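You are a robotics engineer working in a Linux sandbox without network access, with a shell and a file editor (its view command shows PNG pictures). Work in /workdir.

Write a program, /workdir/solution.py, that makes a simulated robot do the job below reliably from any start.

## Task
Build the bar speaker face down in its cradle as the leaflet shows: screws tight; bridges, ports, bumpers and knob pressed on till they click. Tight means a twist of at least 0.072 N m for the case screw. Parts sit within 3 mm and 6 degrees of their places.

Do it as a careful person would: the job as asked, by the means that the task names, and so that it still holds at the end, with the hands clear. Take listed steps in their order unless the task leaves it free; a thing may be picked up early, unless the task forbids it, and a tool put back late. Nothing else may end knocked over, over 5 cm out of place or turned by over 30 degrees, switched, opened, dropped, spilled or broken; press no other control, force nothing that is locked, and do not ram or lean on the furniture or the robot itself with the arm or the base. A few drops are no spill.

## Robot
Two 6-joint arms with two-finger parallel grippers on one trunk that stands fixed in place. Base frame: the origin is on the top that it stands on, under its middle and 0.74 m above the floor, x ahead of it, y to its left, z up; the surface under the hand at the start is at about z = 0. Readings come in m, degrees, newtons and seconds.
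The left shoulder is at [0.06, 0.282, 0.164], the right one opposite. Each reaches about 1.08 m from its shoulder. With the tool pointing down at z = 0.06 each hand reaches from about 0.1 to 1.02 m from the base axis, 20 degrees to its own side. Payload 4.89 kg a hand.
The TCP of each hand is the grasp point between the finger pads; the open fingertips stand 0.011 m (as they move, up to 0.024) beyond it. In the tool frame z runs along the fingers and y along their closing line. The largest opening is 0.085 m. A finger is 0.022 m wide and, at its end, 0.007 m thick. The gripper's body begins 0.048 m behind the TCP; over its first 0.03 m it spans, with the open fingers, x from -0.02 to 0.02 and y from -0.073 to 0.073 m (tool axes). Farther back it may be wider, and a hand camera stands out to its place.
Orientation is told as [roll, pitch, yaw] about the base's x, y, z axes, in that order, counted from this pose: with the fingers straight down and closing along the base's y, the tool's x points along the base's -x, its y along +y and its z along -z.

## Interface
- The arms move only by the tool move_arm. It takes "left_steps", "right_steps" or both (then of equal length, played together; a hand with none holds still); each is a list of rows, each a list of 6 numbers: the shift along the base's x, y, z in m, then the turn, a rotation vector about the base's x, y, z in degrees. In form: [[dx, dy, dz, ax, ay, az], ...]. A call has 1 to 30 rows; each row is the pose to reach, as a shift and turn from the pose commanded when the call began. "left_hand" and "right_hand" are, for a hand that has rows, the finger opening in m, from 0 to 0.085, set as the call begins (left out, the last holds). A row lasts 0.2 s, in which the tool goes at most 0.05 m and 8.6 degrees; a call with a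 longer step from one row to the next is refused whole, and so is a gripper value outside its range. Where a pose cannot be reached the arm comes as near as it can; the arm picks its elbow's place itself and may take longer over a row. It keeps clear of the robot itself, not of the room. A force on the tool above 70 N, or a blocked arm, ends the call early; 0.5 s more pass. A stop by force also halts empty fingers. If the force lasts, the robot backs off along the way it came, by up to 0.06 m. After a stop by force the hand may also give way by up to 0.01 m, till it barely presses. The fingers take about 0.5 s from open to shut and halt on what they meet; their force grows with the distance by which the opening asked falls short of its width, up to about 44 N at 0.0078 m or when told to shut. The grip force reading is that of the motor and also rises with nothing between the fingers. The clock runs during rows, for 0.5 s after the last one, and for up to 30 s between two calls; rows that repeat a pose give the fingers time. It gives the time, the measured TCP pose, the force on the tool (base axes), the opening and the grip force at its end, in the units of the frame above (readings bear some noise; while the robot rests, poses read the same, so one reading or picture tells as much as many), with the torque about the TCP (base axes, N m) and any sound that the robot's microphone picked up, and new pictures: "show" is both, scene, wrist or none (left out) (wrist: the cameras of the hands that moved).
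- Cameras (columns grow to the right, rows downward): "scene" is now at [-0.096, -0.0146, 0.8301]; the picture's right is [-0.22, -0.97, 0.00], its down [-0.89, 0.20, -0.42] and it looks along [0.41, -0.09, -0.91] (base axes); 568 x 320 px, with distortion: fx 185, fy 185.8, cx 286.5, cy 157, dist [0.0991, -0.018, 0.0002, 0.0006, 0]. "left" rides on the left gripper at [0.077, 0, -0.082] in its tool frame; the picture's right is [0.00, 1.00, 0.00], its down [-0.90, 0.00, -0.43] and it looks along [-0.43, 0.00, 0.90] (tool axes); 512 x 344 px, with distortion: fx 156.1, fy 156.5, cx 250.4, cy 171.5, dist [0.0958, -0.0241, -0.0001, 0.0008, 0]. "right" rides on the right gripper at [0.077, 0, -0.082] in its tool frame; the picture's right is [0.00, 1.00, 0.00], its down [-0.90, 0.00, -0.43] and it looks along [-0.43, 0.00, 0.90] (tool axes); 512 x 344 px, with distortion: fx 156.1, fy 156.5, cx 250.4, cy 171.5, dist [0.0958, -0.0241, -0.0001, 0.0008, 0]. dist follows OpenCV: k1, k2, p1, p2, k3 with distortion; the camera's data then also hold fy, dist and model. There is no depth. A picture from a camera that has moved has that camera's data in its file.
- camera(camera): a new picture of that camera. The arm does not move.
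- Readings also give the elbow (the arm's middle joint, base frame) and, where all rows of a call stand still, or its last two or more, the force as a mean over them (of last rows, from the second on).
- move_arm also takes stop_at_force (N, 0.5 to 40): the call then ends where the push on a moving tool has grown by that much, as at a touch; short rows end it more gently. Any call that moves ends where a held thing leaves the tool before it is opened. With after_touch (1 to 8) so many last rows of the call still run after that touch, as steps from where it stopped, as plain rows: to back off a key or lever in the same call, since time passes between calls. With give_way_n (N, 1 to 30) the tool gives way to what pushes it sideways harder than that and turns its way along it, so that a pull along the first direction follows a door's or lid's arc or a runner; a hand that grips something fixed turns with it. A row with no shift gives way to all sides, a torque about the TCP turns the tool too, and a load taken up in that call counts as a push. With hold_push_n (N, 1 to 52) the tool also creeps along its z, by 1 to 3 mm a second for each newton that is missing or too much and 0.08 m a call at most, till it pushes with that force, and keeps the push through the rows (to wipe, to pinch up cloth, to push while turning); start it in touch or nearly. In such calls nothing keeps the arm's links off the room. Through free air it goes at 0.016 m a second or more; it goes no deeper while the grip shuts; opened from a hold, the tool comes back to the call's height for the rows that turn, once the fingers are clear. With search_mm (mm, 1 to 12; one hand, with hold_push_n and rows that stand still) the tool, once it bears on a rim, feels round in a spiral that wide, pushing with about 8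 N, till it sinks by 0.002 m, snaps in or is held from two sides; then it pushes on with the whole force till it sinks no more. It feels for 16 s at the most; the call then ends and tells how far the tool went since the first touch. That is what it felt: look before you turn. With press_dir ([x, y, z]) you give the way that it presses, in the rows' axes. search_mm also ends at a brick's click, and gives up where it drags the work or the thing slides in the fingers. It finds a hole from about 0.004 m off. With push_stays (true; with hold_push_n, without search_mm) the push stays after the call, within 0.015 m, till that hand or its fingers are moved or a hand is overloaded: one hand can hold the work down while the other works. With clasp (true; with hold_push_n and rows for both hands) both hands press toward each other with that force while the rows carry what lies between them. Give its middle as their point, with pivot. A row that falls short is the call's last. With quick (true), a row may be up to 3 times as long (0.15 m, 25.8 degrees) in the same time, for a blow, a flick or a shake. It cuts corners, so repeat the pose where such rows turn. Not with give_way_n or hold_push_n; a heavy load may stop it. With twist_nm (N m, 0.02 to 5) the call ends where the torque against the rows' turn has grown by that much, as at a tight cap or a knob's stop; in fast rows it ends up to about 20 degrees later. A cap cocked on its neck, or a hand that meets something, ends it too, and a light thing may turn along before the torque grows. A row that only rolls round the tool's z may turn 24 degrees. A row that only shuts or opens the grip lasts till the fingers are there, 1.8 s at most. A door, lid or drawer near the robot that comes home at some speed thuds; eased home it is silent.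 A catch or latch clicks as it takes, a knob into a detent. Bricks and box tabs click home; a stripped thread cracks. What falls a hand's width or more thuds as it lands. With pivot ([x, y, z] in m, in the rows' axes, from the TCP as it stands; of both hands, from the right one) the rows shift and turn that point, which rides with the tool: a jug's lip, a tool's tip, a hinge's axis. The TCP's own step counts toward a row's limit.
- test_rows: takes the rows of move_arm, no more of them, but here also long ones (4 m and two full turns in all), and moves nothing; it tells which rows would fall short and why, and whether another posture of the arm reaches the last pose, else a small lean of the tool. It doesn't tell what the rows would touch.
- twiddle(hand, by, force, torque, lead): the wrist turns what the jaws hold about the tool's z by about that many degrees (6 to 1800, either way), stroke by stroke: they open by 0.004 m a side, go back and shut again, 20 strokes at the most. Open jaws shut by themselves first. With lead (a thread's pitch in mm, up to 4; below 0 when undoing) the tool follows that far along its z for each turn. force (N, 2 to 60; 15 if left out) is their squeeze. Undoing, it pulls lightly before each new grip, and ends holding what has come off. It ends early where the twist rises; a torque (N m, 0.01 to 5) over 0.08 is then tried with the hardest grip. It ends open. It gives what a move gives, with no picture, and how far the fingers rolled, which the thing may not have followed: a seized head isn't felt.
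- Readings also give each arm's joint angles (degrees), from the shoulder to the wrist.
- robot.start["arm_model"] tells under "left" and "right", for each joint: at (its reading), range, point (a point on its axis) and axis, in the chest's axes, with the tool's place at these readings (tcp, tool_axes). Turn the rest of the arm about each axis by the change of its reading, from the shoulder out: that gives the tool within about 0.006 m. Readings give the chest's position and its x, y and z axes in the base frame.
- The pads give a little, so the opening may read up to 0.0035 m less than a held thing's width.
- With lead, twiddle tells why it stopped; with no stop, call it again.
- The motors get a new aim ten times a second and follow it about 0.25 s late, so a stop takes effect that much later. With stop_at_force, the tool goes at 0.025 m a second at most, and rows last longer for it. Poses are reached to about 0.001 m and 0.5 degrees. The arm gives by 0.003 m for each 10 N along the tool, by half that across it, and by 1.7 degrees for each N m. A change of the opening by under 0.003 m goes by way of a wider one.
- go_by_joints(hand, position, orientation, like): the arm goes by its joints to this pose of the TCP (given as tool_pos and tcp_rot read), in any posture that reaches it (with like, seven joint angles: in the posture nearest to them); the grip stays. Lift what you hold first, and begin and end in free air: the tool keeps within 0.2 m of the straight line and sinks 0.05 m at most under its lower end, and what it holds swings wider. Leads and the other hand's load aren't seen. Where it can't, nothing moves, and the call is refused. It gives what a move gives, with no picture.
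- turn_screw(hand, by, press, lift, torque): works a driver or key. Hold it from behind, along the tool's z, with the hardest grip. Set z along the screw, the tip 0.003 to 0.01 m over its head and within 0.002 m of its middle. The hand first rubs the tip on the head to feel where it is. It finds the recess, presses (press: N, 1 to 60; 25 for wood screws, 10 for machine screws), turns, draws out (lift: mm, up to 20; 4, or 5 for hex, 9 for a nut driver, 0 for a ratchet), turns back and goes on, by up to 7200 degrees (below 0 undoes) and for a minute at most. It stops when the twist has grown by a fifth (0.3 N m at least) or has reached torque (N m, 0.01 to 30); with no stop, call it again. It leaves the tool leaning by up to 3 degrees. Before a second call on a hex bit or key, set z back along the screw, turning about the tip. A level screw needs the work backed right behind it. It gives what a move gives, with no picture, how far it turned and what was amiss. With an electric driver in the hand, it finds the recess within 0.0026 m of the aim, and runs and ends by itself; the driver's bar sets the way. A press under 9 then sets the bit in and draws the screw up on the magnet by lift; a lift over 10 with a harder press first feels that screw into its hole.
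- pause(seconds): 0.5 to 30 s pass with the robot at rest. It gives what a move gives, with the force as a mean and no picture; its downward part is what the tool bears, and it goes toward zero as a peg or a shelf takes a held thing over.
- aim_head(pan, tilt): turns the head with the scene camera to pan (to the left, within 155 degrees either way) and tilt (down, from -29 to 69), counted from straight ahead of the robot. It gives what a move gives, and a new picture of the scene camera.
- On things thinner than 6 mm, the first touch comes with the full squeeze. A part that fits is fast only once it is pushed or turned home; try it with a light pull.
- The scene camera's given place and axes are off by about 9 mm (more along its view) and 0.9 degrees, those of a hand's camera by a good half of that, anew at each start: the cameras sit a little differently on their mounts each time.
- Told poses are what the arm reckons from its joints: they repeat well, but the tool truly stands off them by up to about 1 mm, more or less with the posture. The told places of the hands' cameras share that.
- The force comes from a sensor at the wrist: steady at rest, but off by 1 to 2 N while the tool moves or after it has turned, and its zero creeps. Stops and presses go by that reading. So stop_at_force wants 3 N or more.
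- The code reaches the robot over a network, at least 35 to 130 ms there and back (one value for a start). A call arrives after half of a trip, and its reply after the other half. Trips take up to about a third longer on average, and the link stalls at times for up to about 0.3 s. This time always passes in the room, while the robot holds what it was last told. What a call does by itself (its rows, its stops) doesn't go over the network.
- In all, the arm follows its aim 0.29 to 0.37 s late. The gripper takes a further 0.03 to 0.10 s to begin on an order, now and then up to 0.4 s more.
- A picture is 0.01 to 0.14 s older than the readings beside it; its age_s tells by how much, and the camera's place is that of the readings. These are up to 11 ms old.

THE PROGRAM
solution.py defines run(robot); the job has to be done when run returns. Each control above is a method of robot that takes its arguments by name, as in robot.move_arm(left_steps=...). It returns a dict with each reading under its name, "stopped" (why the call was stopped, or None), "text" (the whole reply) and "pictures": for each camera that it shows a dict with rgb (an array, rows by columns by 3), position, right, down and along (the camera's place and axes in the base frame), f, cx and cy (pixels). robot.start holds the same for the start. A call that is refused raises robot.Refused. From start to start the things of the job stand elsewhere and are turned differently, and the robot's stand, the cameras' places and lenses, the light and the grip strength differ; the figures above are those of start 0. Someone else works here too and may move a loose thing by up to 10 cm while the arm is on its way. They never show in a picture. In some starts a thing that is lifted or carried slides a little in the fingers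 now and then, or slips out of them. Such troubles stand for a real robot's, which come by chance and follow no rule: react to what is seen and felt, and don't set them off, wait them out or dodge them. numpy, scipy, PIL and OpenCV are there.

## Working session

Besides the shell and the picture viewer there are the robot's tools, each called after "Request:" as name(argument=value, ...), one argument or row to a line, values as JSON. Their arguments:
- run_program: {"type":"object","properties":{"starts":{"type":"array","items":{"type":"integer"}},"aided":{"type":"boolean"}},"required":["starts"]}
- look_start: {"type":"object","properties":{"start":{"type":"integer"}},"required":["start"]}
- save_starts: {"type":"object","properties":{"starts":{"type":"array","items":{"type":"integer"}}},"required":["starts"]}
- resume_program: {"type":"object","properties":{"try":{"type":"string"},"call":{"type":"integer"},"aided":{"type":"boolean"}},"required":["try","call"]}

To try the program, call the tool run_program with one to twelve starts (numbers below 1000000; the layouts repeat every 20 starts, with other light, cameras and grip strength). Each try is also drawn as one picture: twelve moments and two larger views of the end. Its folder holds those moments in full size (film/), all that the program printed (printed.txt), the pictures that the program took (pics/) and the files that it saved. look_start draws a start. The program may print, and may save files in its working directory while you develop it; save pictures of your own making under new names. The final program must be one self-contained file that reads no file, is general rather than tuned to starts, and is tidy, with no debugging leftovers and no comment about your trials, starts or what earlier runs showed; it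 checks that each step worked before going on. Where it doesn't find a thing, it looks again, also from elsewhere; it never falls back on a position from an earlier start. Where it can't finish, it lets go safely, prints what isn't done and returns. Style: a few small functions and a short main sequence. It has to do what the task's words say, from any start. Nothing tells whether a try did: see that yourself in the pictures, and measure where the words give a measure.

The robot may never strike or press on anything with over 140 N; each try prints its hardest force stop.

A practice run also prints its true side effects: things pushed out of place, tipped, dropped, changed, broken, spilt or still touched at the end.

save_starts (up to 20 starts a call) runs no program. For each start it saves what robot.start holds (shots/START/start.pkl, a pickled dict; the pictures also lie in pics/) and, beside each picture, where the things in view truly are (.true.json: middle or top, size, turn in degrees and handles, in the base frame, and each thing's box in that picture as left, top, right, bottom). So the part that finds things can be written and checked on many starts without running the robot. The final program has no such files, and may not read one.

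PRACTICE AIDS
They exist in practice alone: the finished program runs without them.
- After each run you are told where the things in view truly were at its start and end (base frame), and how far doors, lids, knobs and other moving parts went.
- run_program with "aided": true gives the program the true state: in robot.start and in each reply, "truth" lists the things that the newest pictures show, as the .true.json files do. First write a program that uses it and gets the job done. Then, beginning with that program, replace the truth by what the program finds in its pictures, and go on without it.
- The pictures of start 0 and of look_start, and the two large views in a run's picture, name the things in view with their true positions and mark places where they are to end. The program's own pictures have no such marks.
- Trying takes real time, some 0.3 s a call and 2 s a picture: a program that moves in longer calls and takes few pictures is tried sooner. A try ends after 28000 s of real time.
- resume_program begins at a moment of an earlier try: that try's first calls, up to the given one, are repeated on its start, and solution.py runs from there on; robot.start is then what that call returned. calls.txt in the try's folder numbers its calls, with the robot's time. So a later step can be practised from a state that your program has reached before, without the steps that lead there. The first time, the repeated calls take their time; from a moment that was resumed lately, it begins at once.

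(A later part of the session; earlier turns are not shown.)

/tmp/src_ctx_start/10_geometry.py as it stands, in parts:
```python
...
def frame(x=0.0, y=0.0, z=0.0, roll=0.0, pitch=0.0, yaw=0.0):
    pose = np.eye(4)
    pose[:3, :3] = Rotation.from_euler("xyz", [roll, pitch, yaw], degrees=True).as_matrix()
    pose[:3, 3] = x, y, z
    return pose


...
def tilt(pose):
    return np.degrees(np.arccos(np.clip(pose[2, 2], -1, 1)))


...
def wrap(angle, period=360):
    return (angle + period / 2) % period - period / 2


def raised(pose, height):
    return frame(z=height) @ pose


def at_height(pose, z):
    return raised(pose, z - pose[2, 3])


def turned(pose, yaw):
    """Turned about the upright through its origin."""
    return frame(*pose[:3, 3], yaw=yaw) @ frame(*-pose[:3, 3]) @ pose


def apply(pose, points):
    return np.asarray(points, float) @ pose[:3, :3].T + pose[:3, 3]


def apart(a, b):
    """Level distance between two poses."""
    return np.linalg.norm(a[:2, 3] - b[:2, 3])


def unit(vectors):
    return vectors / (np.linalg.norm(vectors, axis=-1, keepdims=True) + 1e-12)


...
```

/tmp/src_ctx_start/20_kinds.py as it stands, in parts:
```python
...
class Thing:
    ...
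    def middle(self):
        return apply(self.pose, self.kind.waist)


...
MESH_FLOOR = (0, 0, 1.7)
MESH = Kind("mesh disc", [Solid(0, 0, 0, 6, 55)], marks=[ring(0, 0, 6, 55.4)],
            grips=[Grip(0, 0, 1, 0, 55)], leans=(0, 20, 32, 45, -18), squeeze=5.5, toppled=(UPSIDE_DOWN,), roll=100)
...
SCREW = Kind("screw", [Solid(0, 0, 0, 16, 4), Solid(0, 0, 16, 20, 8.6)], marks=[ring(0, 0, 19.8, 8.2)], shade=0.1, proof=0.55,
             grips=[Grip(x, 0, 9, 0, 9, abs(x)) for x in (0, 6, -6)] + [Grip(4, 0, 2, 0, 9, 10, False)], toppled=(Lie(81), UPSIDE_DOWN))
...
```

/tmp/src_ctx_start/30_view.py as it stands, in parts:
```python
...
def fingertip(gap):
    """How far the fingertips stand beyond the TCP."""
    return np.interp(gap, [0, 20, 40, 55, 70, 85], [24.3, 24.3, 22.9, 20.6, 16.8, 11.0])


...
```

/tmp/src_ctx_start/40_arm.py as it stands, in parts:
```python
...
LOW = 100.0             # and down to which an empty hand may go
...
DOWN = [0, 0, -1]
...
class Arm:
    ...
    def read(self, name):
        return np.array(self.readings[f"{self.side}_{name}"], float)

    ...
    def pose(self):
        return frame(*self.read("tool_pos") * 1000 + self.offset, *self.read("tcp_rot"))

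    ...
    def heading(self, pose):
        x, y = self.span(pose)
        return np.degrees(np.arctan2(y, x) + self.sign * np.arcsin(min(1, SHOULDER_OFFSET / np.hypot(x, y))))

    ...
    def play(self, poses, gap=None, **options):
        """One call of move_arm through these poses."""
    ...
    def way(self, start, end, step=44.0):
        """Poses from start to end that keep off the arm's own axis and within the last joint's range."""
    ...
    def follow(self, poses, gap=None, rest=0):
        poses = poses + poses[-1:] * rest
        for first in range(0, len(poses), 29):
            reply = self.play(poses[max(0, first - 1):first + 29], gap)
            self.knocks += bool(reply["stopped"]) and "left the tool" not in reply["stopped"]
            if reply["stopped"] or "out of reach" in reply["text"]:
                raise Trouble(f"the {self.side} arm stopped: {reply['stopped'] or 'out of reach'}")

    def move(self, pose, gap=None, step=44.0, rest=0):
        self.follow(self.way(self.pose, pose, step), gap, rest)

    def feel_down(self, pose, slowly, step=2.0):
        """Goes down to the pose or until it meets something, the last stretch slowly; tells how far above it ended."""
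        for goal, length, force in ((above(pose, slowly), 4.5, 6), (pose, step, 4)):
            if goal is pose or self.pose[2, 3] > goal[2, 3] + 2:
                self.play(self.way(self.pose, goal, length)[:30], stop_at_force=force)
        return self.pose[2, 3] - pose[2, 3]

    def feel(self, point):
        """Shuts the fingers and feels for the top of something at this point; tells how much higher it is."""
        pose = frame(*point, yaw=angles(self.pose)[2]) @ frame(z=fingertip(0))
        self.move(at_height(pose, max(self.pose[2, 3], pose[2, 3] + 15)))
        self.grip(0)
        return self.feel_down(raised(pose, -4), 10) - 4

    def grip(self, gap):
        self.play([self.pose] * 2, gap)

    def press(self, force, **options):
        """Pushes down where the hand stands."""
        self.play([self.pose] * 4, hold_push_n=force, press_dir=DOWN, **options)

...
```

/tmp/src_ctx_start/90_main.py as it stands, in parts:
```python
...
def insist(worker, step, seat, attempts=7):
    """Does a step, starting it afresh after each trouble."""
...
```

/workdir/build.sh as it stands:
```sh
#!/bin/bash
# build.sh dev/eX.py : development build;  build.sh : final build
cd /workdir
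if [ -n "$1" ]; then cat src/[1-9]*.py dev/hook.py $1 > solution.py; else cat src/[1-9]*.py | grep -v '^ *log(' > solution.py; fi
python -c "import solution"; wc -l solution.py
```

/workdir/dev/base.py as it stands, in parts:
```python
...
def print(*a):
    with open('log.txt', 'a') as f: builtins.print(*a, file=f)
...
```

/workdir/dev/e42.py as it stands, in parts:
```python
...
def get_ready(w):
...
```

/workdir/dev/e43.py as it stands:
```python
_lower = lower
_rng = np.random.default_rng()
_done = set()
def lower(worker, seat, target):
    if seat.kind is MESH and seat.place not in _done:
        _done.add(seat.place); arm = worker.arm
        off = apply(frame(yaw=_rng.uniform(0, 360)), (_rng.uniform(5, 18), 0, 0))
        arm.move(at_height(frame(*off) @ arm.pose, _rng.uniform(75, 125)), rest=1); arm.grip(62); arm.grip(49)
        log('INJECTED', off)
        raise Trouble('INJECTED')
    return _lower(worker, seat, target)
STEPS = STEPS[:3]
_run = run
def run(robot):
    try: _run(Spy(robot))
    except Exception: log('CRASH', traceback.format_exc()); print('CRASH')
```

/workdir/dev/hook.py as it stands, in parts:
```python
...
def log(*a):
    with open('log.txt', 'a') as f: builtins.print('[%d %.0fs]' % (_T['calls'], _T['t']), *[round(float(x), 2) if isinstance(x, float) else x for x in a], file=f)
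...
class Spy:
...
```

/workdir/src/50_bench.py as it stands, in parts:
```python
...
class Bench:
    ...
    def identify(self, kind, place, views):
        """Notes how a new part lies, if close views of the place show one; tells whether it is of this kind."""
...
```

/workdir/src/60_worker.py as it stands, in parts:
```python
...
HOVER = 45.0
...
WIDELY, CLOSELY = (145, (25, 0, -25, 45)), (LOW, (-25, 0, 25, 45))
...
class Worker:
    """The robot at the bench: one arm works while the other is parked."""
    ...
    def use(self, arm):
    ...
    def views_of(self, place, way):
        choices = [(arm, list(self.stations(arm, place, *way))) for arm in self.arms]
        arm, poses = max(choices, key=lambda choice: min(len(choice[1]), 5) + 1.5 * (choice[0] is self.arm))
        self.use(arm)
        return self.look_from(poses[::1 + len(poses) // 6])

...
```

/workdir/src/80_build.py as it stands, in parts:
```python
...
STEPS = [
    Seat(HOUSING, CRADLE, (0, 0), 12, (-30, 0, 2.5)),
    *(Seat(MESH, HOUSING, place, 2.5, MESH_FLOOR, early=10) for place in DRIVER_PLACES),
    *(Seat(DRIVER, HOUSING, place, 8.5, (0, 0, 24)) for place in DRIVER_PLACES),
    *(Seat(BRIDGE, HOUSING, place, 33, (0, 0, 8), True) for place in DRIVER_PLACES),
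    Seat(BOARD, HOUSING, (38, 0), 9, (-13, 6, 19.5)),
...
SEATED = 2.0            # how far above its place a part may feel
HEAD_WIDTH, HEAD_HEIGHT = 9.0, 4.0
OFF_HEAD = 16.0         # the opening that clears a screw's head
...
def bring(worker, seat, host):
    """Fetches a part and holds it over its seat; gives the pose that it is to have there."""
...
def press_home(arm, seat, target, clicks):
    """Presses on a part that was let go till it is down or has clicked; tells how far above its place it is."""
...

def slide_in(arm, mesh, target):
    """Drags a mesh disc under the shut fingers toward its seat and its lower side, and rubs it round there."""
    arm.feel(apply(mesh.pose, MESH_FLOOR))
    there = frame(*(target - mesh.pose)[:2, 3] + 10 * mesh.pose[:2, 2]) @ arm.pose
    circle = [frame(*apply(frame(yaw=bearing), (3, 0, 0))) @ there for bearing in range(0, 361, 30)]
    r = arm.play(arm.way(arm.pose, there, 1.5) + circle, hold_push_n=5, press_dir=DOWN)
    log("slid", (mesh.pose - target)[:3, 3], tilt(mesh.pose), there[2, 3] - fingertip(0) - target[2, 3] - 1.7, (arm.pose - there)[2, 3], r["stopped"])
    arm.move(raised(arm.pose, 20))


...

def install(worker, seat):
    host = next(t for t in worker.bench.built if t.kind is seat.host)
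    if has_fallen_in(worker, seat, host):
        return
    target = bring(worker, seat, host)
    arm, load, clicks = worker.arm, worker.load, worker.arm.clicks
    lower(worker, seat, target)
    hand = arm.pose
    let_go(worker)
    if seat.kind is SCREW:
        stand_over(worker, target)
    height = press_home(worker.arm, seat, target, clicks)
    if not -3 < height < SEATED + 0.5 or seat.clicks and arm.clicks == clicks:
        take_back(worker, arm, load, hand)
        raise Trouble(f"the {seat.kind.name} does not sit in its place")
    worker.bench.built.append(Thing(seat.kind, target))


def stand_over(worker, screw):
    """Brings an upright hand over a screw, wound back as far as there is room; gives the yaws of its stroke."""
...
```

Request:
run_program(
  starts=[311,315,319,309,303,305],
)

```text
start 311: the program ran to its end; ended at 971 s after 617 calls; force stops 0; side effects: none; picture: runs/052_start311/film.png
truly, at the start (base frame, m): front housing middle [0.448, 0.007, 0.022], turned -91.0 degrees; steel mesh disc middle [0.519, 0.447, 0.003], turned 163.0 degrees; bar driver middle [0.109, 0.189, 0.012], turned 22.0 degrees; steel mesh disc middle [0.46, 0.28, 0.003], turned 101.0 degrees; bar driver middle [0.248, 0.416, 0.012], turned -89.0 degrees; blue cell pack middle [0.34, 0.389, 0.01], turned 73.0 degrees; sound board middle [0.371, 0.294, 0.024], turned 66.0 degrees; rear shell middle [0.318, -0.284, 0.019], turned 1.0 degrees; driver bridge middle [0.109, 0.311, 0.004], turned -151.0 degrees; driver bridge middle [0.552, 0.294, 0.004], turned 116.0 degrees; case screw middle [0.296, -0.174, 0.014], turned 106.0 degrees; case screw middle [0.253, -0.2, 0.01], turned 12.0 degrees; bass port middle [0.212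, 0.263, 0.011], turned -116.0 degrees; rubber bumper middle [0.277, 0.268, 0.006], turned -78.0 degrees; bass port middle [0.439, 0.42, 0.011], turned -86.0 degrees; rubber bumper middle [0.252, 0.563, 0.006], turned -4.0 degrees
truly, at the end (base frame, m): front housing middle [0.291, 0.019, 0.034], turned -90.0 degrees; steel mesh disc middle [0.304, -0.104, 0.026], turned 37.0 degrees; bar driver middle [0.109, 0.189, 0.012], turned 22.0 degrees; steel mesh disc middle [0.284, 0.124, 0.024], turned 17.0 degrees; bar driver middle [0.248, 0.416, 0.012], turned -89.0 degrees; blue cell pack middle [0.34, 0.389, 0.01], turned 73.0 degrees; sound board middle [0.371, 0.294, 0.024], turned 66.0 degrees; rear shell middle [0.318, -0.284, 0.019], turned 1.0 degrees; driver bridge middle [0.109, 0.311, 0.004], turned -151.0 degrees; driver bridge middle [0.552, 0.294, 0.004], turned 116.0 degrees; case screw middle [0.414, -0.192, 0.01], turned -134.0 degrees; bass port middle [0.212, 0.263, 0.011], turned -116.0 degrees; rubber bumper middle [0.277, 0.268, 0.006], turned -78.0 degrees; bass port middle [0.439, 0.42, 0.011], turned -86.0 degrees; rubber bumper middle [0.252, 0.563, 0.006], turned -4.0 degrees; ribbed knob middle [0.165, 0.549, 0.008], turned -58.0 degrees
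Stopped because the mesh disc is not where it was. Not done: mesh disc.

start 315: the program ran to its end; ended at 782 s after 494 calls; force stops 0; side effects: none; picture: runs/052_start315/film.png
truly, at the start (base frame, m): front housing middle [0.447, -0.005, 0.022], turned -89.0 degrees; steel mesh disc middle [0.259, 0.235, 0.003], turned 89.0 degrees; bar driver middle [0.117, 0.304, 0.012], turned -123.0 degrees; steel mesh disc middle [0.22, 0.337, 0.003], turned -30.0 degrees; bar driver middle [0.502, 0.451, 0.012], turned -161.0 degrees; blue cell pack middle [0.333, 0.273, 0.01], turned 97.0 degrees; sound board middle [0.39, 0.46, 0.024], turned 120.0 degrees; rear shell middle [0.37, -0.32, 0.019], turned 0.0 degrees; driver bridge middle [0.176, 0.074, 0.004], turned -118.0 degrees; driver bridge middle [0.477, 0.234, 0.004], turned 172.0 degrees; case screw middle [0.376, -0.398, 0.01], turned 97.0 degrees; bass port middle [0.388, 0.215, 0.011], turned 7.0 degrees; rubber bumper middle [0.357, 0.378, 0.006], turned -45.0 degrees; bass port middle [0.3, 0.441, 0.011], turned -45.0 degrees; rubber bumper middle [0.426, 0.356, 0.006], turned 138.0 degrees; ribbed knob middle [0.191, 0.472, 0.008], turned -163.0 degrees
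truly, at the end (base frame, m): front housing middle [0.289, -0.029, 0.034], turned -90.0 degrees; steel mesh disc middle [0.286, 0.086, 0.023], turned 134.0 degrees; bar driver middle [0.117, 0.304, 0.012], turned -123.0 degrees; steel mesh disc middle [0.22, 0.337, 0.003], turned -30.0 degrees; bar driver middle [0.502, 0.451, 0.012], turned -161.0 degrees; blue cell pack middle [0.333, 0.273, 0.01], turned 97.0 degrees; sound board middle [0.39, 0.46, 0.024], turned 120.0 degrees; rear shell middle [0.37, -0.32, 0.019], turned 0.0 degrees; driver bridge middle [0.176, 0.074, 0.004], turned -118.0 degrees; driver bridge middle [0.477, 0.234, 0.004], turned 172.0 degrees; bass port middle [0.388, 0.215, 0.011], turned 7.0 degrees; bass port middle [0.3, 0.441, 0.011], turned -45.0 degrees; rubber bumper middle [0.426, 0.356, 0.006], turned 138.0 degrees; ribbed knob middle [0.191, 0.472, 0.008], turned -163.0 degrees; medium coil middle [0.28, -0.925, 0.011], turned -90.0 degrees; large coil middle [0.28, -1.0, 0.014], turned -90.0 degrees
Stopped because the mesh disc is not where it was. Not done: mesh disc, mesh disc.

start 319: the program ran to its end; ended at 831 s after 568 calls; force stops 1, the hardest at 70 N; side effects: none; picture: runs/052_start319/film.png
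truly, at the start (base frame, m): front housing middle [0.427, 0.061, 0.022], turned -88.0 degrees; steel mesh disc middle [0.424, 0.549, 0.003], turned 151.0 degrees; bar driver middle [0.191, 0.482, 0.012], turned -152.0 degrees; steel mesh disc middle [0.239, 0.374, 0.003], turned 95.0 degrees; bar driver middle [0.123, 0.114, 0.012], turned -93.0 degrees; blue cell pack middle [0.407, 0.292, 0.01], turned -93.0 degrees; sound board middle [0.153, 0.283, 0.024], turned 133.0 degrees; rear shell middle [0.371, -0.296, 0.019], turned 0.0 degrees; driver bridge middle [0.577, 0.359, 0.004], turned 174.0 degrees; driver bridge middle [0.531, 0.424, 0.004], turned 153.0 degrees; case screw middle [0.461, -0.434, 0.01], turned -95.0 degrees; case screw middle [0.361, -0.226, 0.01], turned 19.0 degrees; bass port middle [0.504, 0.283, 0.011], turned -140.0 degrees; rubber bumper middle [0.045, 0.31, 0.006], turned 49.0 degrees; bass port middle [0.29, 0.44, 0.011], turned -17.0 degrees; rubber bumper middle [0.293, 0.492, 0.006], turned 103.0 degrees
truly, at the end (base frame, m): front housing middle [0.291, 0.021, 0.034], turned -90.0 degrees; steel mesh disc middle [0.295, 0.137, 0.024], turned 37.0 degrees; bar driver middle [0.191, 0.482, 0.012], turned -152.0 degrees; steel mesh disc middle [0.304, -0.08, 0.026], turned 161.0 degrees; bar driver middle [0.123, 0.114, 0.012], turned -93.0 degrees; blue cell pack middle [0.407, 0.292, 0.01], turned -93.0 degrees; sound board middle [0.153, 0.283, 0.024], turned 133.0 degrees; rear shell middle [0.371, -0.296, 0.019], turned 0.0 degrees; driver bridge middle [0.577, 0.359, 0.004], turned 174.0 degrees; driver bridge middle [0.531, 0.424, 0.004], turned 153.0 degrees; case screw middle [0.361, -0.226, 0.01], turned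 19.0 degrees; bass port middle [0.504, 0.283, 0.011], turned -140.0 degrees; rubber bumper middle [0.045, 0.31, 0.006], turned 49.0 degrees; bass port middle [0.29, 0.44, 0.011], turned -17.0 degrees; rubber bumper middle [0.293, 0.492, 0.006], turned 103.0 degrees; ribbed knob middle [0.414, 0.436, 0.008], turned -151.0 degrees
Stopped because the mesh disc is not where it was. Not done: mesh disc.

start 309: the program ran to its end; ended at 1375 s after 863 calls; force stops 0; side effects: none; picture: runs/052_start309/film.png
truly, at the start (base frame, m): front housing middle [0.435, 0.107, 0.022], turned -101.0 degrees; steel mesh disc middle [0.146, 0.057, 0.003], turned 0.0 degrees; bar driver middle [0.195, 0.535, 0.012], turned 110.0 degrees; steel mesh disc middle [0.349, 0.328, 0.003], turned 10.0 degrees; bar driver middle [0.381, 0.609, 0.012], turned 59.0 degrees; blue cell pack middle [0.1, 0.144, 0.01], turned 31.0 degrees; sound board middle [0.2, 0.45, 0.024], turned -87.0 degrees; rear shell middle [0.364, -0.23, 0.019], turned 1.0 degrees; driver bridge middle [0.325, 0.399, 0.004], turned 171.0 degrees; driver bridge middle [0.587, 0.352, 0.004], turned 44.0 degrees; case screw middle [0.466, -0.15, 0.01], turned -22.0 degrees; case screw middle [0.37, -0.129, 0.01], turned -31.0 degrees; case screw middle [0.399, -0.098, 0.01], turned -176.0 degrees; bass port middle [0.177, 0.359, 0.011], turned -12.0 degrees; rubber bumper middle [0.445, 0.371, 0.006], turned 143.0 degrees; bass port middle [0.116, 0.256, 0.011], turned -122.0 degrees
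truly, at the end (base frame, m): front housing middle [0.29, 0.07, 0.034], turned -90.0 degrees; steel mesh disc middle [0.426, 0.074, 0.003], turned 17.0 degrees; bar driver middle [0.195, 0.535, 0.012], turned 110.0 degrees; steel mesh disc middle [0.29, 0.182, 0.018], turned -58.0 degrees; bar driver middle [0.381, 0.609, 0.012], turned 59.0 degrees; blue cell pack middle [0.1, 0.144, 0.01], turned 31.0 degrees; sound board middle [0.2, 0.45, 0.024], turned -87.0 degrees; rear shell middle [0.364, -0.23, 0.019], turned 1.0 degrees; driver bridge middle [0.325, 0.399, 0.004], turned 171.0 degrees; driver bridge middle [0.587, 0.352, 0.004], turned 44.0 degrees; bass port middle [0.177, 0.359, 0.011], turned -12.0 degrees; rubber bumper middle [0.445, 0.371, 0.006], turned 143.0 degrees; bass port middle [0.116, 0.256, 0.011], turned -122.0 degrees; rubber bumper middle [0.275, 0.529, 0.006], turned -35.0 degrees; ribbed knob middle [0.412, 0.438, 0.008], turned -147.0 degrees; large coil middle [0.28, -0.9, 0.014], turned -90.0 degrees
Stopped because the left arm stopped: stopped in row 11 (left hand): the held thing left the tool; the commanded pose is now the measured one. Not done: mesh disc.

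start 303: the program ran to its end; ended at 1007 s after 640 calls; force stops 0; side effects: none; picture: runs/052_start303/film.png
truly, at the start (base frame, m): front housing middle [0.434, -0.021, 0.022], turned 94.0 degrees; steel mesh disc middle [0.214, 0.387, 0.003], turned 63.0 degrees; bar driver middle [0.379, 0.346, 0.012], turned -157.0 degrees; steel mesh disc middle [0.02, 0.19, 0.003], turned -81.0 degrees; bar driver middle [0.158, 0.125, 0.012], turned 143.0 degrees; blue cell pack middle [0.584, 0.315, 0.01], turned 87.0 degrees; sound board middle [0.411, 0.229, 0.024], turned -152.0 degrees; rear shell middle [0.403, -0.258, 0.019], turned 0.0 degrees; driver bridge middle [0.454, 0.458, 0.004], turned 46.0 degrees; driver bridge middle [0.56, 0.435, 0.004], turned 89.0 degrees; bass port middle [0.258, 0.505, 0.011], turned -164.0 degrees; rubber bumper middle [0.318, 0.57, 0.006], turned -71.0 degrees; bass port middle [0.273, 0.261, 0.011], turned -180.0 degrees; rubber bumper middle [0.114, 0.284, 0.006], turned -99.0 degrees; ribbed knob middle [0.195, 0.204, 0.008], turned 77.0 degrees; leaflet middle [0.629, 0.02, 0.133], turned -90.0 degrees
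truly, at the end (base frame, m): front housing middle [0.289, 0.019, 0.034], turned -90.0 degrees; steel mesh disc middle [0.303, 0.12, 0.026], turned 139.0 degrees; bar driver middle [0.379, 0.346, 0.012], turned -157.0 degrees; steel mesh disc middle [0.288, 0.132, 0.026], turned -75.0 degrees; bar driver middle [0.158, 0.125, 0.012], turned 143.0 degrees; blue cell pack middle [0.584, 0.315, 0.01], turned 87.0 degrees; sound board middle [0.411, 0.229, 0.024], turned -152.0 degrees; rear shell middle [0.403, -0.258, 0.019], turned 0.0 degrees; driver bridge middle [0.454, 0.458, 0.004], turned 46.0 degrees; driver bridge middle [0.56, 0.435, 0.004], turned 89.0 degrees; bass port middle [0.258, 0.505, 0.011], turned -164.0 degrees; bass port middle [0.273, 0.261, 0.011], turned -180.0 degrees; rubber bumper middle [0.114, 0.284, 0.006], turned -99.0 degrees; ribbed knob middle [0.195, 0.204, 0.008], turned 77.0 degrees; medium coil middle [0.28, -0.875, 0.011], turned -90.0 degrees; large coil middle [0.28, -0.95, 0.014], turned -90.0 degrees
Stopped because the mesh disc is not where it was. Not done: mesh disc, mesh disc.

start 305: the program ran to its end; ended at 803 s after 510 calls; force stops 0; side effects: none; picture: runs/052_start305/film.png
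truly, at the start (base frame, m): front housing middle [0.439, -0.038, 0.022], turned -90.0 degrees; steel mesh disc middle [0.132, 0.24, 0.003], turned -69.0 degrees; bar driver middle [0.575, 0.345, 0.012], turned 106.0 degrees; steel mesh disc middle [0.235, 0.242, 0.003], turned 115.0 degrees; bar driver middle [0.386, 0.339, 0.012], turned -46.0 degrees; blue cell pack middle [0.096, 0.044, 0.01], turned 1.0 degrees; sound board middle [0.556, 0.481, 0.024], turned 80.0 degrees; rear shell middle [0.472, -0.305, 0.019], turned 0.0 degrees; driver bridge middle [0.393, 0.229, 0.004], turned 156.0 degrees; driver bridge middle [0.515, 0.263, 0.004], turned -90.0 degrees; bass port middle [0.31, 0.428, 0.011], turned -130.0 degrees; rubber bumper middle [0.484, 0.413, 0.006], turned 154.0 degrees; ribbed knob middle [0.468, 0.333, 0.008], turned 39.0 degrees; leaflet middle [0.629, -0.03, 0.133], turned -90.0 degrees
truly, at the end (base frame, m): front housing middle [0.291, -0.031, 0.034], turned -90.0 degrees; steel mesh disc middle [0.132, 0.24, 0.003], turned -69.0 degrees; bar driver middle [0.575, 0.345, 0.012], turned 106.0 degrees; steel mesh disc middle [0.303, 0.071, 0.025], turned 146.0 degrees; bar driver middle [0.386, 0.339, 0.012], turned -46.0 degrees; blue cell pack middle [0.096, 0.044, 0.01], turned 1.0 degrees; sound board middle [0.556, 0.481, 0.024], turned 80.0 degrees; rear shell middle [0.472, -0.305, 0.019], turned 0.0 degrees; driver bridge middle [0.393, 0.229, 0.004], turned 156.0 degrees; driver bridge middle [0.515, 0.263, 0.004], turned -90.0 degrees; bass port middle [0.31, 0.428, 0.011], turned -130.0 degrees; rubber bumper middle [0.22, 0.36, 0.006], turned -104.0 degrees; bass port middle [0.235, 0.415, 0.011], turned 45.0 degrees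; rubber bumper middle [0.484, 0.413, 0.006], turned 154.0 degrees; ribbed knob middle [0.468, 0.333, 0.008], turned 39.0 degrees; medium coil middle [0.28, -0.925, 0.011], turned -90.0 degrees
Stopped because the mesh disc is not where it was. Not done: mesh disc, mesh disc.
```

```bash
cd /workdir; cp dev/final_v2.py solution.py; for r in runs/052_*; do echo $r; grep -hE "identify|slid|\] top|survey.* [1-9][0-9]*$|TROUBLE [^I]|CRASH" $r/log.txt | tail -n +2 | sed 's/identify mesh disc *\[[^]]*\]/id/' | cut -c1-80 | head -24; done
```

```text
runs/052_start303
[197 291s] id 4 score 0.69 [300.8 123.7  25.8] tilt 23
[204 310s] slid [11.69 -9.22  8.49] 23.0 12.1 -8.7 None
[210 318s] top 4.5 0
[246 363s] id 4 score 0.69 [303.3 120.9  26.3] tilt 24
[246 363s] TROUBLE the mesh disc is not where it was
[282 425s] id 4 score 0.68 [302.6 121.4  26.4] tilt 24
[282 425s] TROUBLE the mesh disc is not where it was
[289 446s] slid [ 13.47 -11.6    9.13] 24.11 12.8 -9.7 None
[295 453s] top 4.3 0
[343 537s] id 4 score -0.62 [ 388.4 -259.2   41. ] tilt 0
[355 556s] id 4 score -0.29 [ 392.2 -339.2    3. ] tilt 0
[367 575s] id 4 score -0.26 [ 395.1 -345.3   24.3] tilt 48
[367 575s] TROUBLE the mesh disc is not where it was
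[381 602s] id 4 score 0.78 [ 19.3 189.8   3. ] tilt 0
[409 663s] top 10.0 0
[416 673s] TROUBLE the mesh disc does not sit in its place
[450 723s] id 4 score -0.64 [ 388.1 -259.    41. ] tilt 0
[462 742s] id 4 score -0.27 [ 394.2 -346.8   23.1] tilt 47
[462 742s] TROUBLE the mesh disc is not where it was
[462 742s] survey for mesh disc right 14
[504 791s] id 4 score -0.63 [ 387.3 -259.7   41. ] tilt 0
[516 811s] id 4 score -0.18 [ 392.8 -348.2   20.3] tilt 34
[528 829s] id 4 score -0.26 [ 405.6 -359.5   26.3] tilt 62
[540 850s] id 4 score -0.67 [ 500.  -391.9   25.2] tilt 75
runs/052_start305
[147 207s] id 4 score 0.52 [236.4 243.5   3. ] tilt 0
[197 290s] id 4 score 0.79 [295.3  77.3  24.3] tilt 20
[205 311s] slid [ 6.01 -5.97  7.01] 19.69 8.6 -5.8 None
[211 318s] top 3.4 0
[252 378s] id 4 score 0.52 [298.   75.1  23.9] tilt 21
[252 378s] TROUBLE the mesh disc is not where it was
[259 398s] slid [ 8.92 -8.15  6.6 ] 21.4 11.2 -5.9 None
[265 406s] top 5.8 0
[304 467s] id 4 score 0.69 [299.6  73.7  25.2] tilt 23
[304 467s] TROUBLE the mesh disc is not where it was
[312 490s] slid [10.47 -9.7   7.96] 22.54 9.6 -7.2 None
[318 498s] top 2.6 0
[354 548s] id 4 score 0.69 [300.1  72.9  25.1] tilt 23
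[354 548s] TROUBLE the mesh disc is not where it was
[362 571s] slid [ 10.98 -10.49   7.81] 23.19 9.8 -7.3 None
[368 579s] top 2.7 0
[408 642s] id 4 score 0.45 [299.8  73.2  25.7] tilt 23
[408 642s] TROUBLE the mesh disc is not where it was
[415 663s] slid [ 10.62 -10.3    8.47] 23.0 12.2 -7.8 None
[421 670s] top 4.8 0
[458 717s] id 4 score 0.51 [301.6  72.   25.2] tilt 22
[458 717s] TROUBLE the mesh disc is not where it was
[465 738s] slid [ 12.58 -11.34   7.93] 22.34 12.8 -8.5 None
[471 745s] top 5.5 0
runs/052_start309
[157 227s] top 0.4 0
[205 298s] id 4 score 0.58 [294.2 177.7  24.3] tilt 20
[212 317s] slid [ 5.31 -5.04  6.98] 20.47 10.3 -4.3 None
[218 325s] top 6.1 0
[255 377s] id 4 score 0.56 [296.3 175.2  24.7] tilt 21
[255 377s] TROUBLE the mesh disc is not where it was
[262 397s] slid [ 7.45 -7.55  7.38] 20.92 10.6 -5.1 None
[268 405s] top 5.9 0
[310 476s] id 4 score 0.61 [295.4 176.3  24.8] tilt 20
[310 476s] TROUBLE the mesh disc is not where it was
[318 499s] slid [ 6.5  -6.36  7.49] 19.73 8.2 -5.7 None
[324 507s] top 2.7 0
[360 561s] id 4 score 0.50 [296.9 175.1  24.7] tilt 20
[360 561s] TROUBLE the mesh disc is not where it was
[368 582s] slid [ 8.04 -7.59  7.35] 20.25 8.2 -6.1 None
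[374 590s] top 2.1 0
[414 657s] id 4 score 0.59 [299.3 172.8  25.4] tilt 23
[414 657s] TROUBLE the mesh disc is not where it was
[421 678s] slid [ 10.49 -10.     8.09] 22.57 11.8 -7.2 None
[427 686s] top 5.2 0
[472 761s] top 0.7 0
[486 777s] id 4 score 0.94 [146.   56.8   3. ] tilt 0
[532 843s] id 4 score 0.76 [287.1 -45.1  24.2] tilt 17
[539 862s] slid [-3.39 -3.69  6.87] 17.33 8.9 -5.3 None
runs/052_start311
[138 198s] identify screw  [ 294. -168.   19.] 4 score 0.39 [ 295.4 -174.    22.
[157 235s] top -0.2 0
[204 302s] id 4 score 0.76 [282.2 123.2  25.2] tilt 22
[211 322s] slid [-8.26 -9.6   7.91] 21.63 8.7 -6.8 None
[217 330s] top 2.1 0
[257 389s] id 4 score 0.75 [279.2 122.1  25.4] tilt 22
[257 389s] TROUBLE the mesh disc is not where it was
[264 410s] slid [-11.21 -10.72   8.12] 22.08 9.0 -6.9 None
[270 418s] top 1.5 0
[318 484s] id 4 score 0.80 [293.7 -97.4  23.6] tilt 18
[325 503s] slid [ 4.61 -6.11  6.21] 18.37 9.2 -4.4 None
[331 511s] top 4.9 0
[367 558s] id 4 score 0.74 [296.7 -98.7  23.8] tilt 20
[367 558s] TROUBLE the mesh disc is not where it was
[374 579s] slid [ 7.64 -7.44  6.47] 19.55 9.6 -5.3 None
[380 586s] top 4.5 0
[418 640s] id 4 score 0.69 [ 298.5 -100.7   24.4] tilt 21
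[418 640s] TROUBLE the mesh disc is not where it was
[425 661s] slid [ 9.51 -9.5   7.14] 21.33 10.4 -7.1 None
[431 668s] top 3.6 0
[468 718s] id 4 score 0.64 [ 300.3 -101.4   24.9] tilt 22
[468 718s] TROUBLE the mesh disc is not where it was
[475 739s] slid [ 11.36 -10.22   7.65] 21.96 10.5 -7.9 None
[481 746s] top 3.4 0
runs/052_start315
[147 205s] id 4 score 0.58 [259.2 235.2   3. ] tilt 0
[180 254s] id 3 score 0.55 [200.6 215.6   3. ] tilt 0
[180 254s] TROUBLE the mesh disc is not where it was
[231 335s] id 4 score 0.63 [285.8  86.7  24.4] tilt 19
[239 357s] slid [-4.42  5.4   7.1 ] 18.57 8.1 -5.7 None
[245 364s] top 4.4 0
[281 416s] id 4 score 0.64 [285.5  87.   23.8] tilt 19
[281 416s] TROUBLE the mesh disc is not where it was
[289 438s] slid [-4.74  5.76  6.48] 19.17 7.8 -5.6 None
[295 446s] top 3.8 0
[334 503s] id 4 score 0.62 [285.4  85.8  23.9] tilt 17
[334 503s] TROUBLE the mesh disc is not where it was
[342 526s] slid [-4.76  4.52  6.54] 17.23 7.7 -5.1 None
[348 533s] top 4.3 0
[388 594s] id 4 score 0.60 [285.9  86.6  24.1] tilt 18
[388 594s] TROUBLE the mesh disc is not where it was
[395 613s] slid [-4.31  5.36  6.75] 18.11 8.7 -4.5 None
[401 621s] top 5.5 0
[441 686s] id 4 score 0.59 [286.   86.8  23.8] tilt 18
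[441 686s] TROUBLE the mesh disc is not where it was
[449 709s] slid [-4.16  5.52  6.45] 17.55 7.7 -5.2 None
[455 716s] top 4.1 0
[491 767s] id 4 score 0.64 [285.7  87.1  23.8] tilt 19
[491 767s] TROUBLE the mesh disc is not where it was
runs/052_start319
[172 232s] id 4 score 0.89 [501.2 508.2   3. ] tilt 0
[172 232s] TROUBLE the mesh disc is not where it was
[217 296s] id 4 score 0.51 [299.6 141.4  25.7] tilt 23
[224 315s] slid [10.66 10.2   8.44] 23.12 9.5 -7.5 None
[230 322s] top 1.8 0
[293 409s] id 4 score 0.55 [298.7 -83.9  25.1] tilt 22
[300 429s] slid [9.61 8.82 7.83] 21.81 9.9 -7.4 None
[306 436s] top 3.2 0
[344 485s] id 4 score 0.57 [300.1 -82.7  25.4] tilt 22
[344 485s] TROUBLE the mesh disc is not where it was
[351 506s] slid [11.01 10.08  8.17] 22.46 10.3 -8.1 None
[357 513s] top 2.7 0
[397 568s] id 4 score 0.49 [302.1 -81.9  26.1] tilt 23
[397 568s] TROUBLE the mesh disc is not where it was
[405 590s] slid [13.04 10.85  8.83] 23.24 12.0 -9.8 None
[411 596s] top 3.5 0
[447 643s] id 4 score 0.48 [304.  -82.1  26.4] tilt 24
[447 643s] TROUBLE the mesh disc is not where it was
[481 693s] id 4 score 0.48 [302.8 -82.5  26.2] tilt 24
[481 693s] TROUBLE the mesh disc is not where it was
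[489 715s] slid [13.76 10.27  8.93] 23.89 12.6 -10.6 None
[495 724s] top 3.4 0
[531 769s] id 4 score 0.47 [304.8 -79.9  26.6] tilt 25
[531 769s] TROUBLE the mesh disc is not where it was
```

```bash
cd /workdir; cat > dev/e44.py <<'E'
_rng = np.random.default_rng()
def lever(worker, mesh, target):
    arm = worker.arm
    offset = (mesh.pose - target)[:3, 3] * (1, 1, 0); out = unit(offset - 30 * mesh.pose[:3, 2] * (1, 1, 0))
    h = arm.feel(np.r_[(mesh.middle + 22 * out)[:2], target[2, 3] + 20])
    z = arm.pose[2, 3]; arm.press(8); z1 = arm.pose[2, 3]
    r = arm.play(arm.way(arm.pose, frame(*-out * (np.linalg.norm(offset) + 1)) @ arm.pose, 1.0), hold_push_n=6, press_dir=DOWN)
    log('lever', h + 20, z1 - z, arm.pose[2, 3] - z, r['stopped'])
    arm.move(raised(arm.pose, 20))
    return out
def pinch(worker, mesh, target):
    arm = worker.arm
    offset = (mesh.pose - target)[:3, 3] * (1, 1, 0); out = unit(offset - 30 * mesh.pose[:3, 2] * (1, 1, 0))
    yaw = arm.heading(target) + wrap(np.degrees(np.arctan2(out[1], out[0])) - arm.heading(target), 180)
    hand = frame(*mesh.middle[:2], target[2, 3] + 6 + fingertip(62), yaw=yaw)
    arm.move(at_height(hand, LOW), 62); arm.move(raised(hand, 25))
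    h = arm.feel_down(hand, 10)
    arm.move(raised(arm.pose, fingertip(55) - fingertip(62) + 0.3)); arm.grip(52); g = arm.gap
    up = raised(arm.pose, 5)
    arm.play(arm.way(arm.pose, up, 2.5) + arm.way(up, frame(*target[:2, 3] - 1.5 * out[:2], up[2, 3], yaw=yaw), 3)); g2 = arm.gap
    arm.grip(59); log('pinch', h + 6, g, g2)
    arm.move(raised(arm.pose, 25))
    return out
def run(robot):
    w = Worker(Spy(robot))
    try:
        w.get_ready(); insist(w, install, STEPS[0]); host = w.bench.built[1]
        for n, seat in enumerate(STEPS[1:3]):
            target = insist(w, lambda w, s: bring(w, s, host), seat); arm = w.arm
            off = apply(frame(yaw=_rng.uniform(0, 360)), (_rng.uniform(4, 16), 0, 0))
            arm.move(at_height(frame(*off) @ arm.pose, _rng.uniform(75, 125)), rest=1); arm.grip(62); w.load = None
            for k in range(2):
                place = target[:3, 3] + (0, 0, 8)
                if not w.bench.identify(MESH, place, w.views_of(place, CLOSELY)): break
                mesh = w.bench.loose.pop(0); log('at', (mesh.pose - target)[:3, 3].round(1), round(tilt(mesh.pose)))
                stand_over(w, target)
                out = (lever, pinch)[(n + k) % 2](w, mesh, target)
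                hs = [w.arm.feel(apply(target, MESH_FLOOR) + s * 9 * out) for s in (1, -1)]
                log('RESULT', np.round(hs, 1)); w.arm.move(at_height(w.arm.pose, LOW))
                if max(hs) < 2: break
            w.bench.built.append(Thing(MESH, target))
        w.use(None)
    except Exception: log('CRASH', traceback.format_exc()[-200:]); print('CRASH')
E
./build.sh dev/e44.py
```

```text
1972 solution.py
```

Request:
run_program(
  starts=[311,315,319,305],
)

```text
start 311: the program ran to its end; ended at 525 s after 339 calls; force stops 0; side effects: none; picture: runs/053_start311/film.png
truly, at the start (base frame, m): front housing middle [0.448, 0.007, 0.022], turned -91.0 degrees; steel mesh disc middle [0.519, 0.447, 0.003], turned 163.0 degrees; bar driver middle [0.109, 0.189, 0.012], turned 22.0 degrees; steel mesh disc middle [0.46, 0.28, 0.003], turned 101.0 degrees; bar driver middle [0.248, 0.416, 0.012], turned -89.0 degrees; blue cell pack middle [0.34, 0.389, 0.01], turned 73.0 degrees; sound board middle [0.371, 0.294, 0.024], turned 66.0 degrees; rear shell middle [0.318, -0.284, 0.019], turned 1.0 degrees; driver bridge middle [0.109, 0.311, 0.004], turned -151.0 degrees; driver bridge middle [0.552, 0.294, 0.004], turned 116.0 degrees; case screw middle [0.296, -0.174, 0.014], turned 106.0 degrees; case screw middle [0.253, -0.2, 0.01], turned 12.0 degrees; bass port middle [0.212, 0.263, 0.011], turned -116.0 degrees; rubber bumper middle [0.277, 0.268, 0.006], turned -78.0 degrees; bass port middle [0.439, 0.42, 0.011], turned -86.0 degrees; rubber bumper middle [0.252, 0.563, 0.006], turned -4.0 degrees
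truly, at the end (base frame, m): front housing middle [0.291, 0.019, 0.034], turned -90.0 degrees; steel mesh disc middle [0.288, -0.091, 0.023], turned 65.0 degrees; bar driver middle [0.109, 0.189, 0.012], turned 22.0 degrees; steel mesh disc middle [0.288, 0.134, 0.023], turned 15.0 degrees; bar driver middle [0.248, 0.416, 0.012], turned -89.0 degrees; blue cell pack middle [0.34, 0.389, 0.01], turned 73.0 degrees; sound board middle [0.371, 0.294, 0.024], turned 66.0 degrees; rear shell middle [0.318, -0.284, 0.019], turned 1.0 degrees; driver bridge middle [0.109, 0.311, 0.004], turned -151.0 degrees; driver bridge middle [0.552, 0.294, 0.004], turned 116.0 degrees; case screw middle [0.414, -0.192, 0.01], turned -134.0 degrees; case screw middle [0.296, -0.174, 0.014], turned 106.0 degrees; bass port middle [0.212, 0.263, 0.011], turned -116.0 degrees; rubber bumper middle [0.277, 0.268, 0.006], turned -78.0 degrees; bass port middle [0.439, 0.42, 0.011], turned -86.0 degrees; rubber bumper middle [0.252, 0.563, 0.006], turned -4.0 degrees

start 315: the program ran to its end; ended at 497 s after 324 calls; force stops 0; side effects: none; picture: runs/053_start315/film.png
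truly, at the start (base frame, m): front housing middle [0.447, -0.005, 0.022], turned -89.0 degrees; steel mesh disc middle [0.259, 0.235, 0.003], turned 89.0 degrees; bar driver middle [0.117, 0.304, 0.012], turned -123.0 degrees; steel mesh disc middle [0.22, 0.337, 0.003], turned -30.0 degrees; bar driver middle [0.502, 0.451, 0.012], turned -161.0 degrees; blue cell pack middle [0.333, 0.273, 0.01], turned 97.0 degrees; sound board middle [0.39, 0.46, 0.024], turned 120.0 degrees; rear shell middle [0.37, -0.32, 0.019], turned 0.0 degrees; driver bridge middle [0.176, 0.074, 0.004], turned -118.0 degrees; driver bridge middle [0.477, 0.234, 0.004], turned 172.0 degrees; case screw middle [0.376, -0.398, 0.01], turned 97.0 degrees; bass port middle [0.388, 0.215, 0.011], turned 7.0 degrees; rubber bumper middle [0.357, 0.378, 0.006], turned -45.0 degrees; bass port middle [0.3, 0.441, 0.011], turned -45.0 degrees; rubber bumper middle [0.426, 0.356, 0.006], turned 138.0 degrees; ribbed knob middle [0.191, 0.472, 0.008], turned -163.0 degrees
truly, at the end (base frame, m): front housing middle [0.29, -0.029, 0.034], turned -90.0 degrees; steel mesh disc middle [0.292, -0.143, 0.024], turned 15.0 degrees; bar driver middle [0.117, 0.304, 0.012], turned -123.0 degrees; steel mesh disc middle [0.288, 0.086, 0.023], turned -75.0 degrees; bar driver middle [0.502, 0.451, 0.012], turned -161.0 degrees; blue cell pack middle [0.333, 0.273, 0.01], turned 97.0 degrees; sound board middle [0.39, 0.46, 0.024], turned 120.0 degrees; rear shell middle [0.37, -0.32, 0.019], turned 0.0 degrees; driver bridge middle [0.176, 0.074, 0.004], turned -118.0 degrees; driver bridge middle [0.477, 0.234, 0.004], turned 172.0 degrees; bass port middle [0.388, 0.215, 0.011], turned 7.0 degrees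; rubber bumper middle [0.357, 0.378, 0.006], turned -45.0 degrees; bass port middle [0.3, 0.441, 0.011], turned -45.0 degrees; rubber bumper middle [0.426, 0.356, 0.006], turned 138.0 degrees; ribbed knob middle [0.191, 0.472, 0.008], turned -163.0 degrees; medium coil middle [0.28, -0.925, 0.011], turned -90.0 degrees

start 319: the program ran to its end; ended at 457 s after 319 calls; force stops 0; side effects: none; picture: runs/053_start319/film.png
truly, at the start (base frame, m): front housing middle [0.427, 0.061, 0.022], turned -88.0 degrees; steel mesh disc middle [0.424, 0.549, 0.003], turned 151.0 degrees; bar driver middle [0.191, 0.482, 0.012], turned -152.0 degrees; steel mesh disc middle [0.239, 0.374, 0.003], turned 95.0 degrees; bar driver middle [0.123, 0.114, 0.012], turned -93.0 degrees; blue cell pack middle [0.407, 0.292, 0.01], turned -93.0 degrees; sound board middle [0.153, 0.283, 0.024], turned 133.0 degrees; rear shell middle [0.371, -0.296, 0.019], turned 0.0 degrees; driver bridge middle [0.577, 0.359, 0.004], turned 174.0 degrees; driver bridge middle [0.531, 0.424, 0.004], turned 153.0 degrees; case screw middle [0.461, -0.434, 0.01], turned -95.0 degrees; case screw middle [0.361, -0.226, 0.01], turned 19.0 degrees; bass port middle [0.504, 0.283, 0.011], turned -140.0 degrees; rubber bumper middle [0.045, 0.31, 0.006], turned 49.0 degrees; bass port middle [0.29, 0.44, 0.011], turned -17.0 degrees; rubber bumper middle [0.293, 0.492, 0.006], turned 103.0 degrees
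truly, at the end (base frame, m): front housing middle [0.29, 0.019, 0.034], turned -90.0 degrees; steel mesh disc middle [0.287, 0.128, 0.023], turned 8.0 degrees; bar driver middle [0.191, 0.482, 0.012], turned -152.0 degrees; steel mesh disc middle [0.292, -0.09, 0.023], turned 143.0 degrees; bar driver middle [0.123, 0.114, 0.012], turned -93.0 degrees; blue cell pack middle [0.407, 0.292, 0.01], turned -93.0 degrees; sound board middle [0.153, 0.283, 0.024], turned 133.0 degrees; rear shell middle [0.371, -0.296, 0.019], turned 0.0 degrees; driver bridge middle [0.577, 0.359, 0.004], turned 174.0 degrees; driver bridge middle [0.531, 0.424, 0.004], turned 153.0 degrees; case screw middle [0.361, -0.226, 0.01], turned 19.0 degrees; bass port middle [0.504, 0.283, 0.011], turned -140.0 degrees; rubber bumper middle [0.045, 0.31, 0.006], turned 49.0 degrees; bass port middle [0.29, 0.44, 0.011], turned -17.0 degrees; rubber bumper middle [0.293, 0.492, 0.006], turned 103.0 degrees; ribbed knob middle [0.414, 0.436, 0.008], turned -151.0 degrees

start 305: the program ran to its end; ended at 596 s after 383 calls; force stops 0; side effects: none; picture: runs/053_start305/film.png
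truly, at the start (base frame, m): front housing middle [0.439, -0.038, 0.022], turned -90.0 degrees; steel mesh disc middle [0.132, 0.24, 0.003], turned -69.0 degrees; bar driver middle [0.575, 0.345, 0.012], turned 106.0 degrees; steel mesh disc middle [0.235, 0.242, 0.003], turned 115.0 degrees; bar driver middle [0.386, 0.339, 0.012], turned -46.0 degrees; blue cell pack middle [0.096, 0.044, 0.01], turned 1.0 degrees; sound board middle [0.556, 0.481, 0.024], turned 80.0 degrees; rear shell middle [0.472, -0.305, 0.019], turned 0.0 degrees; driver bridge middle [0.393, 0.229, 0.004], turned 156.0 degrees; driver bridge middle [0.515, 0.263, 0.004], turned -90.0 degrees; bass port middle [0.31, 0.428, 0.011], turned -130.0 degrees; rubber bumper middle [0.484, 0.413, 0.006], turned 154.0 degrees; ribbed knob middle [0.468, 0.333, 0.008], turned 39.0 degrees; leaflet middle [0.629, -0.03, 0.133], turned -90.0 degrees
truly, at the end (base frame, m): front housing middle [0.29, -0.031, 0.034], turned -90.0 degrees; steel mesh disc middle [0.293, -0.14, 0.023], turned -80.0 degrees; bar driver middle [0.575, 0.345, 0.012], turned 106.0 degrees; steel mesh disc middle [0.288, 0.084, 0.023], turned 134.0 degrees; bar driver middle [0.386, 0.339, 0.012], turned -46.0 degrees; blue cell pack middle [0.096, 0.044, 0.01], turned 1.0 degrees; sound board middle [0.556, 0.481, 0.024], turned 80.0 degrees; rear shell middle [0.472, -0.305, 0.019], turned 0.0 degrees; driver bridge middle [0.393, 0.229, 0.004], turned 156.0 degrees; driver bridge middle [0.515, 0.263, 0.004], turned -90.0 degrees; bass port middle [0.31, 0.428, 0.011], turned -130.0 degrees; rubber bumper middle [0.22, 0.36, 0.006], turned -104.0 degrees; bass port middle [0.235, 0.415, 0.011], turned 45.0 degrees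; rubber bumper middle [0.484, 0.413, 0.006], turned 154.0 degrees; ribbed knob middle [0.468, 0.333, 0.008], turned 39.0 degrees; medium coil middle [0.28, -0.925, 0.011], turned -90.0 degrees
```

```bash
cd /workdir; cp dev/final_v2.py solution.py; for r in runs/053_*; do echo $r; grep -hE "\] (at \[|lever|pinch|RESULT|CRASH)" $r/log.txt | cut -d']' -f2- | cut -c1-150; done
```

```text
runs/053_start305
 at [-7.5  8.6  7.5] 20
 lever 20.8 -1.7 -2.2 None
 RESULT [9.9 4.3]
 at [-1.8  2.6  6.6] 17
 pinch 12.47 52.5 52.5
 RESULT [11.3  5.3]
 at [8.8 7.  7.5] 21
 pinch 12.87 52.5 52.5
 RESULT [10.2  4. ]
 at [8.8 6.9 7.9] 21
 lever 20.8 -0.9 -1.8 None
 RESULT [10.7  5.1]
runs/053_start311
 at [-8.8  9.6  8.1] 21
 lever 18.7 -1.2 0.0 None
 RESULT [10.8  5.3]
 at [-1.9  2.1  6.6] 17
 pinch 12.17 52.4 52.4
 RESULT [10.8  5.3]
 at [-4.9  4.9  8.4] 24
 pinch 14.57 52.0 52.0
 RESULT [10.8  3.9]
 at [-5.6  5.2  7. ] 20
 lever 20.6 -1.3 -2.3 None
 RESULT [10.3  4.6]
runs/053_start315
 at [-7.9 10.3  7.7] 20
 lever 19.0 -1.2 -0.5 None
 RESULT [9.3 3.3]
 at [-2.3  4.   6.5] 19
 pinch 12.07 52.4 52.4
 RESULT [10.7  4.9]
 at [ 4.4 -3.4  6.6] 17
 pinch 12.37 52.0 52.0
 RESULT [10.   4.5]
 at [ 4.5 -3.7  6.7] 17
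 lever 18.7 -0.3 -0.4 None
 RESULT [10.4  5.4]
runs/053_start319
 at [-10.3 -10.2   8.7] 22
 lever 18.3 -2.2 0.0 None
 RESULT [9.  3.3]
 at [-2.8 -2.7  6.8] 18
 pinch 12.97 52.0 52.0
 RESULT [10.4  5.1]
 at [6.6 6.2 7. ] 19
 pinch 12.27 52.5 52.5
 RESULT [9.8 3.9]
 at [6.7 6.1 6.9] 19
 lever 19.7 -1.0 -1.0 None
 RESULT [9.8 4.1]
```

```bash
cd /workdir/tools; cat > p.py <<'E'
import re
p='/workdir/src/80_build.py'; s=open(p).read()
a=s.index('def slide_in'); b=s.index('def install')
s=s[:a]+'''def lift_in(arm, mesh, target):
    """Spreads the fingers inside the rim of a mesh disc that is caught aslant and sets it level; tells whether it is."""
    slope = np.degrees(np.arctan2(mesh.pose[1, 2], mesh.pose[0, 2]))
    yaw = arm.heading(target) + wrap(slope - arm.heading(target), 180)
    aslant, level = (frame(*apply(pose, MESH_FLOOR), 0, tilt(pose), slope) @ frame(z=fingertip(0), yaw=yaw - slope)
                     for pose in (mesh.pose, target))
    arm.move(raised(aslant, HOVER), MESH_SPREAD - 16)
    arm.feel_down(raised(aslant, -4), 10)
    log("aslant", (mesh.pose - target)[:3, 3].round(1), round(tilt(mesh.pose)), (arm.pose - aslant)[2, 3])
    arm.grip(MESH_SPREAD)
    log("spread", arm.gap, float(arm.read("grasp_force")))
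    arm.follow([raised(arm.pose, 4), raised(arm.pose, 8)])
    arm.move(raised(level, 15), step=4)
    arm.feel_down(raised(level, 3), 10)
    log("level", arm.gap, (arm.pose - level)[2, 3])
    arm.grip(0)
    return all(abs(arm.feel(apply(turned(frame(*target[:3, 3]), slope), (x, 0, MESH_FLOOR[2])))) < SEATED for x in (-8, 8))


def has_fallen_in(worker, seat, host):
    """Whether a part that has slipped at a seat, where the fingers cannot get round it, goes in from there."""
    target = host.pose @ frame(*seat.place, seat.z)
    reach, steepest = {MESH: (20, 35), SCREW: (3, 15)}.get(seat.kind, (0, 0))
    for thing in worker.bench.loose:
        if thing.kind is seat.kind and apart(thing.pose, target) < reach and tilt(thing.pose) < steepest:
            stand_over(worker, target)
            arm = worker.arm
            if lift_in(arm, thing, target) if seat.kind is MESH else abs(press_home(arm, seat, target, arm.clicks)) < SEATED:
                log("FALLEN IN")
                worker.bench.loose.remove(thing)
                worker.bench.built.append(Thing(seat.kind, target))
                return True
    return False


'''+s[b:]
s=s.replace('''HEAD_WIDTH, HEAD_HEIGHT =''','''MESH_SPREAD = 33.0      # the opening at which the fingers hold a mesh disc from inside
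HEAD_WIDTH, HEAD_HEIGHT =''')
open(p,'w').write(s)
E
python p.py; cd ..; cat >> dev/e43.py <<'E'
_ins = insist
def insist(w, step, seat, *a): return _ins(w, step, seat, 3 if seat.kind is MESH else 7)
E
./build.sh dev/e43.py
```

```text
1957 solution.py
```

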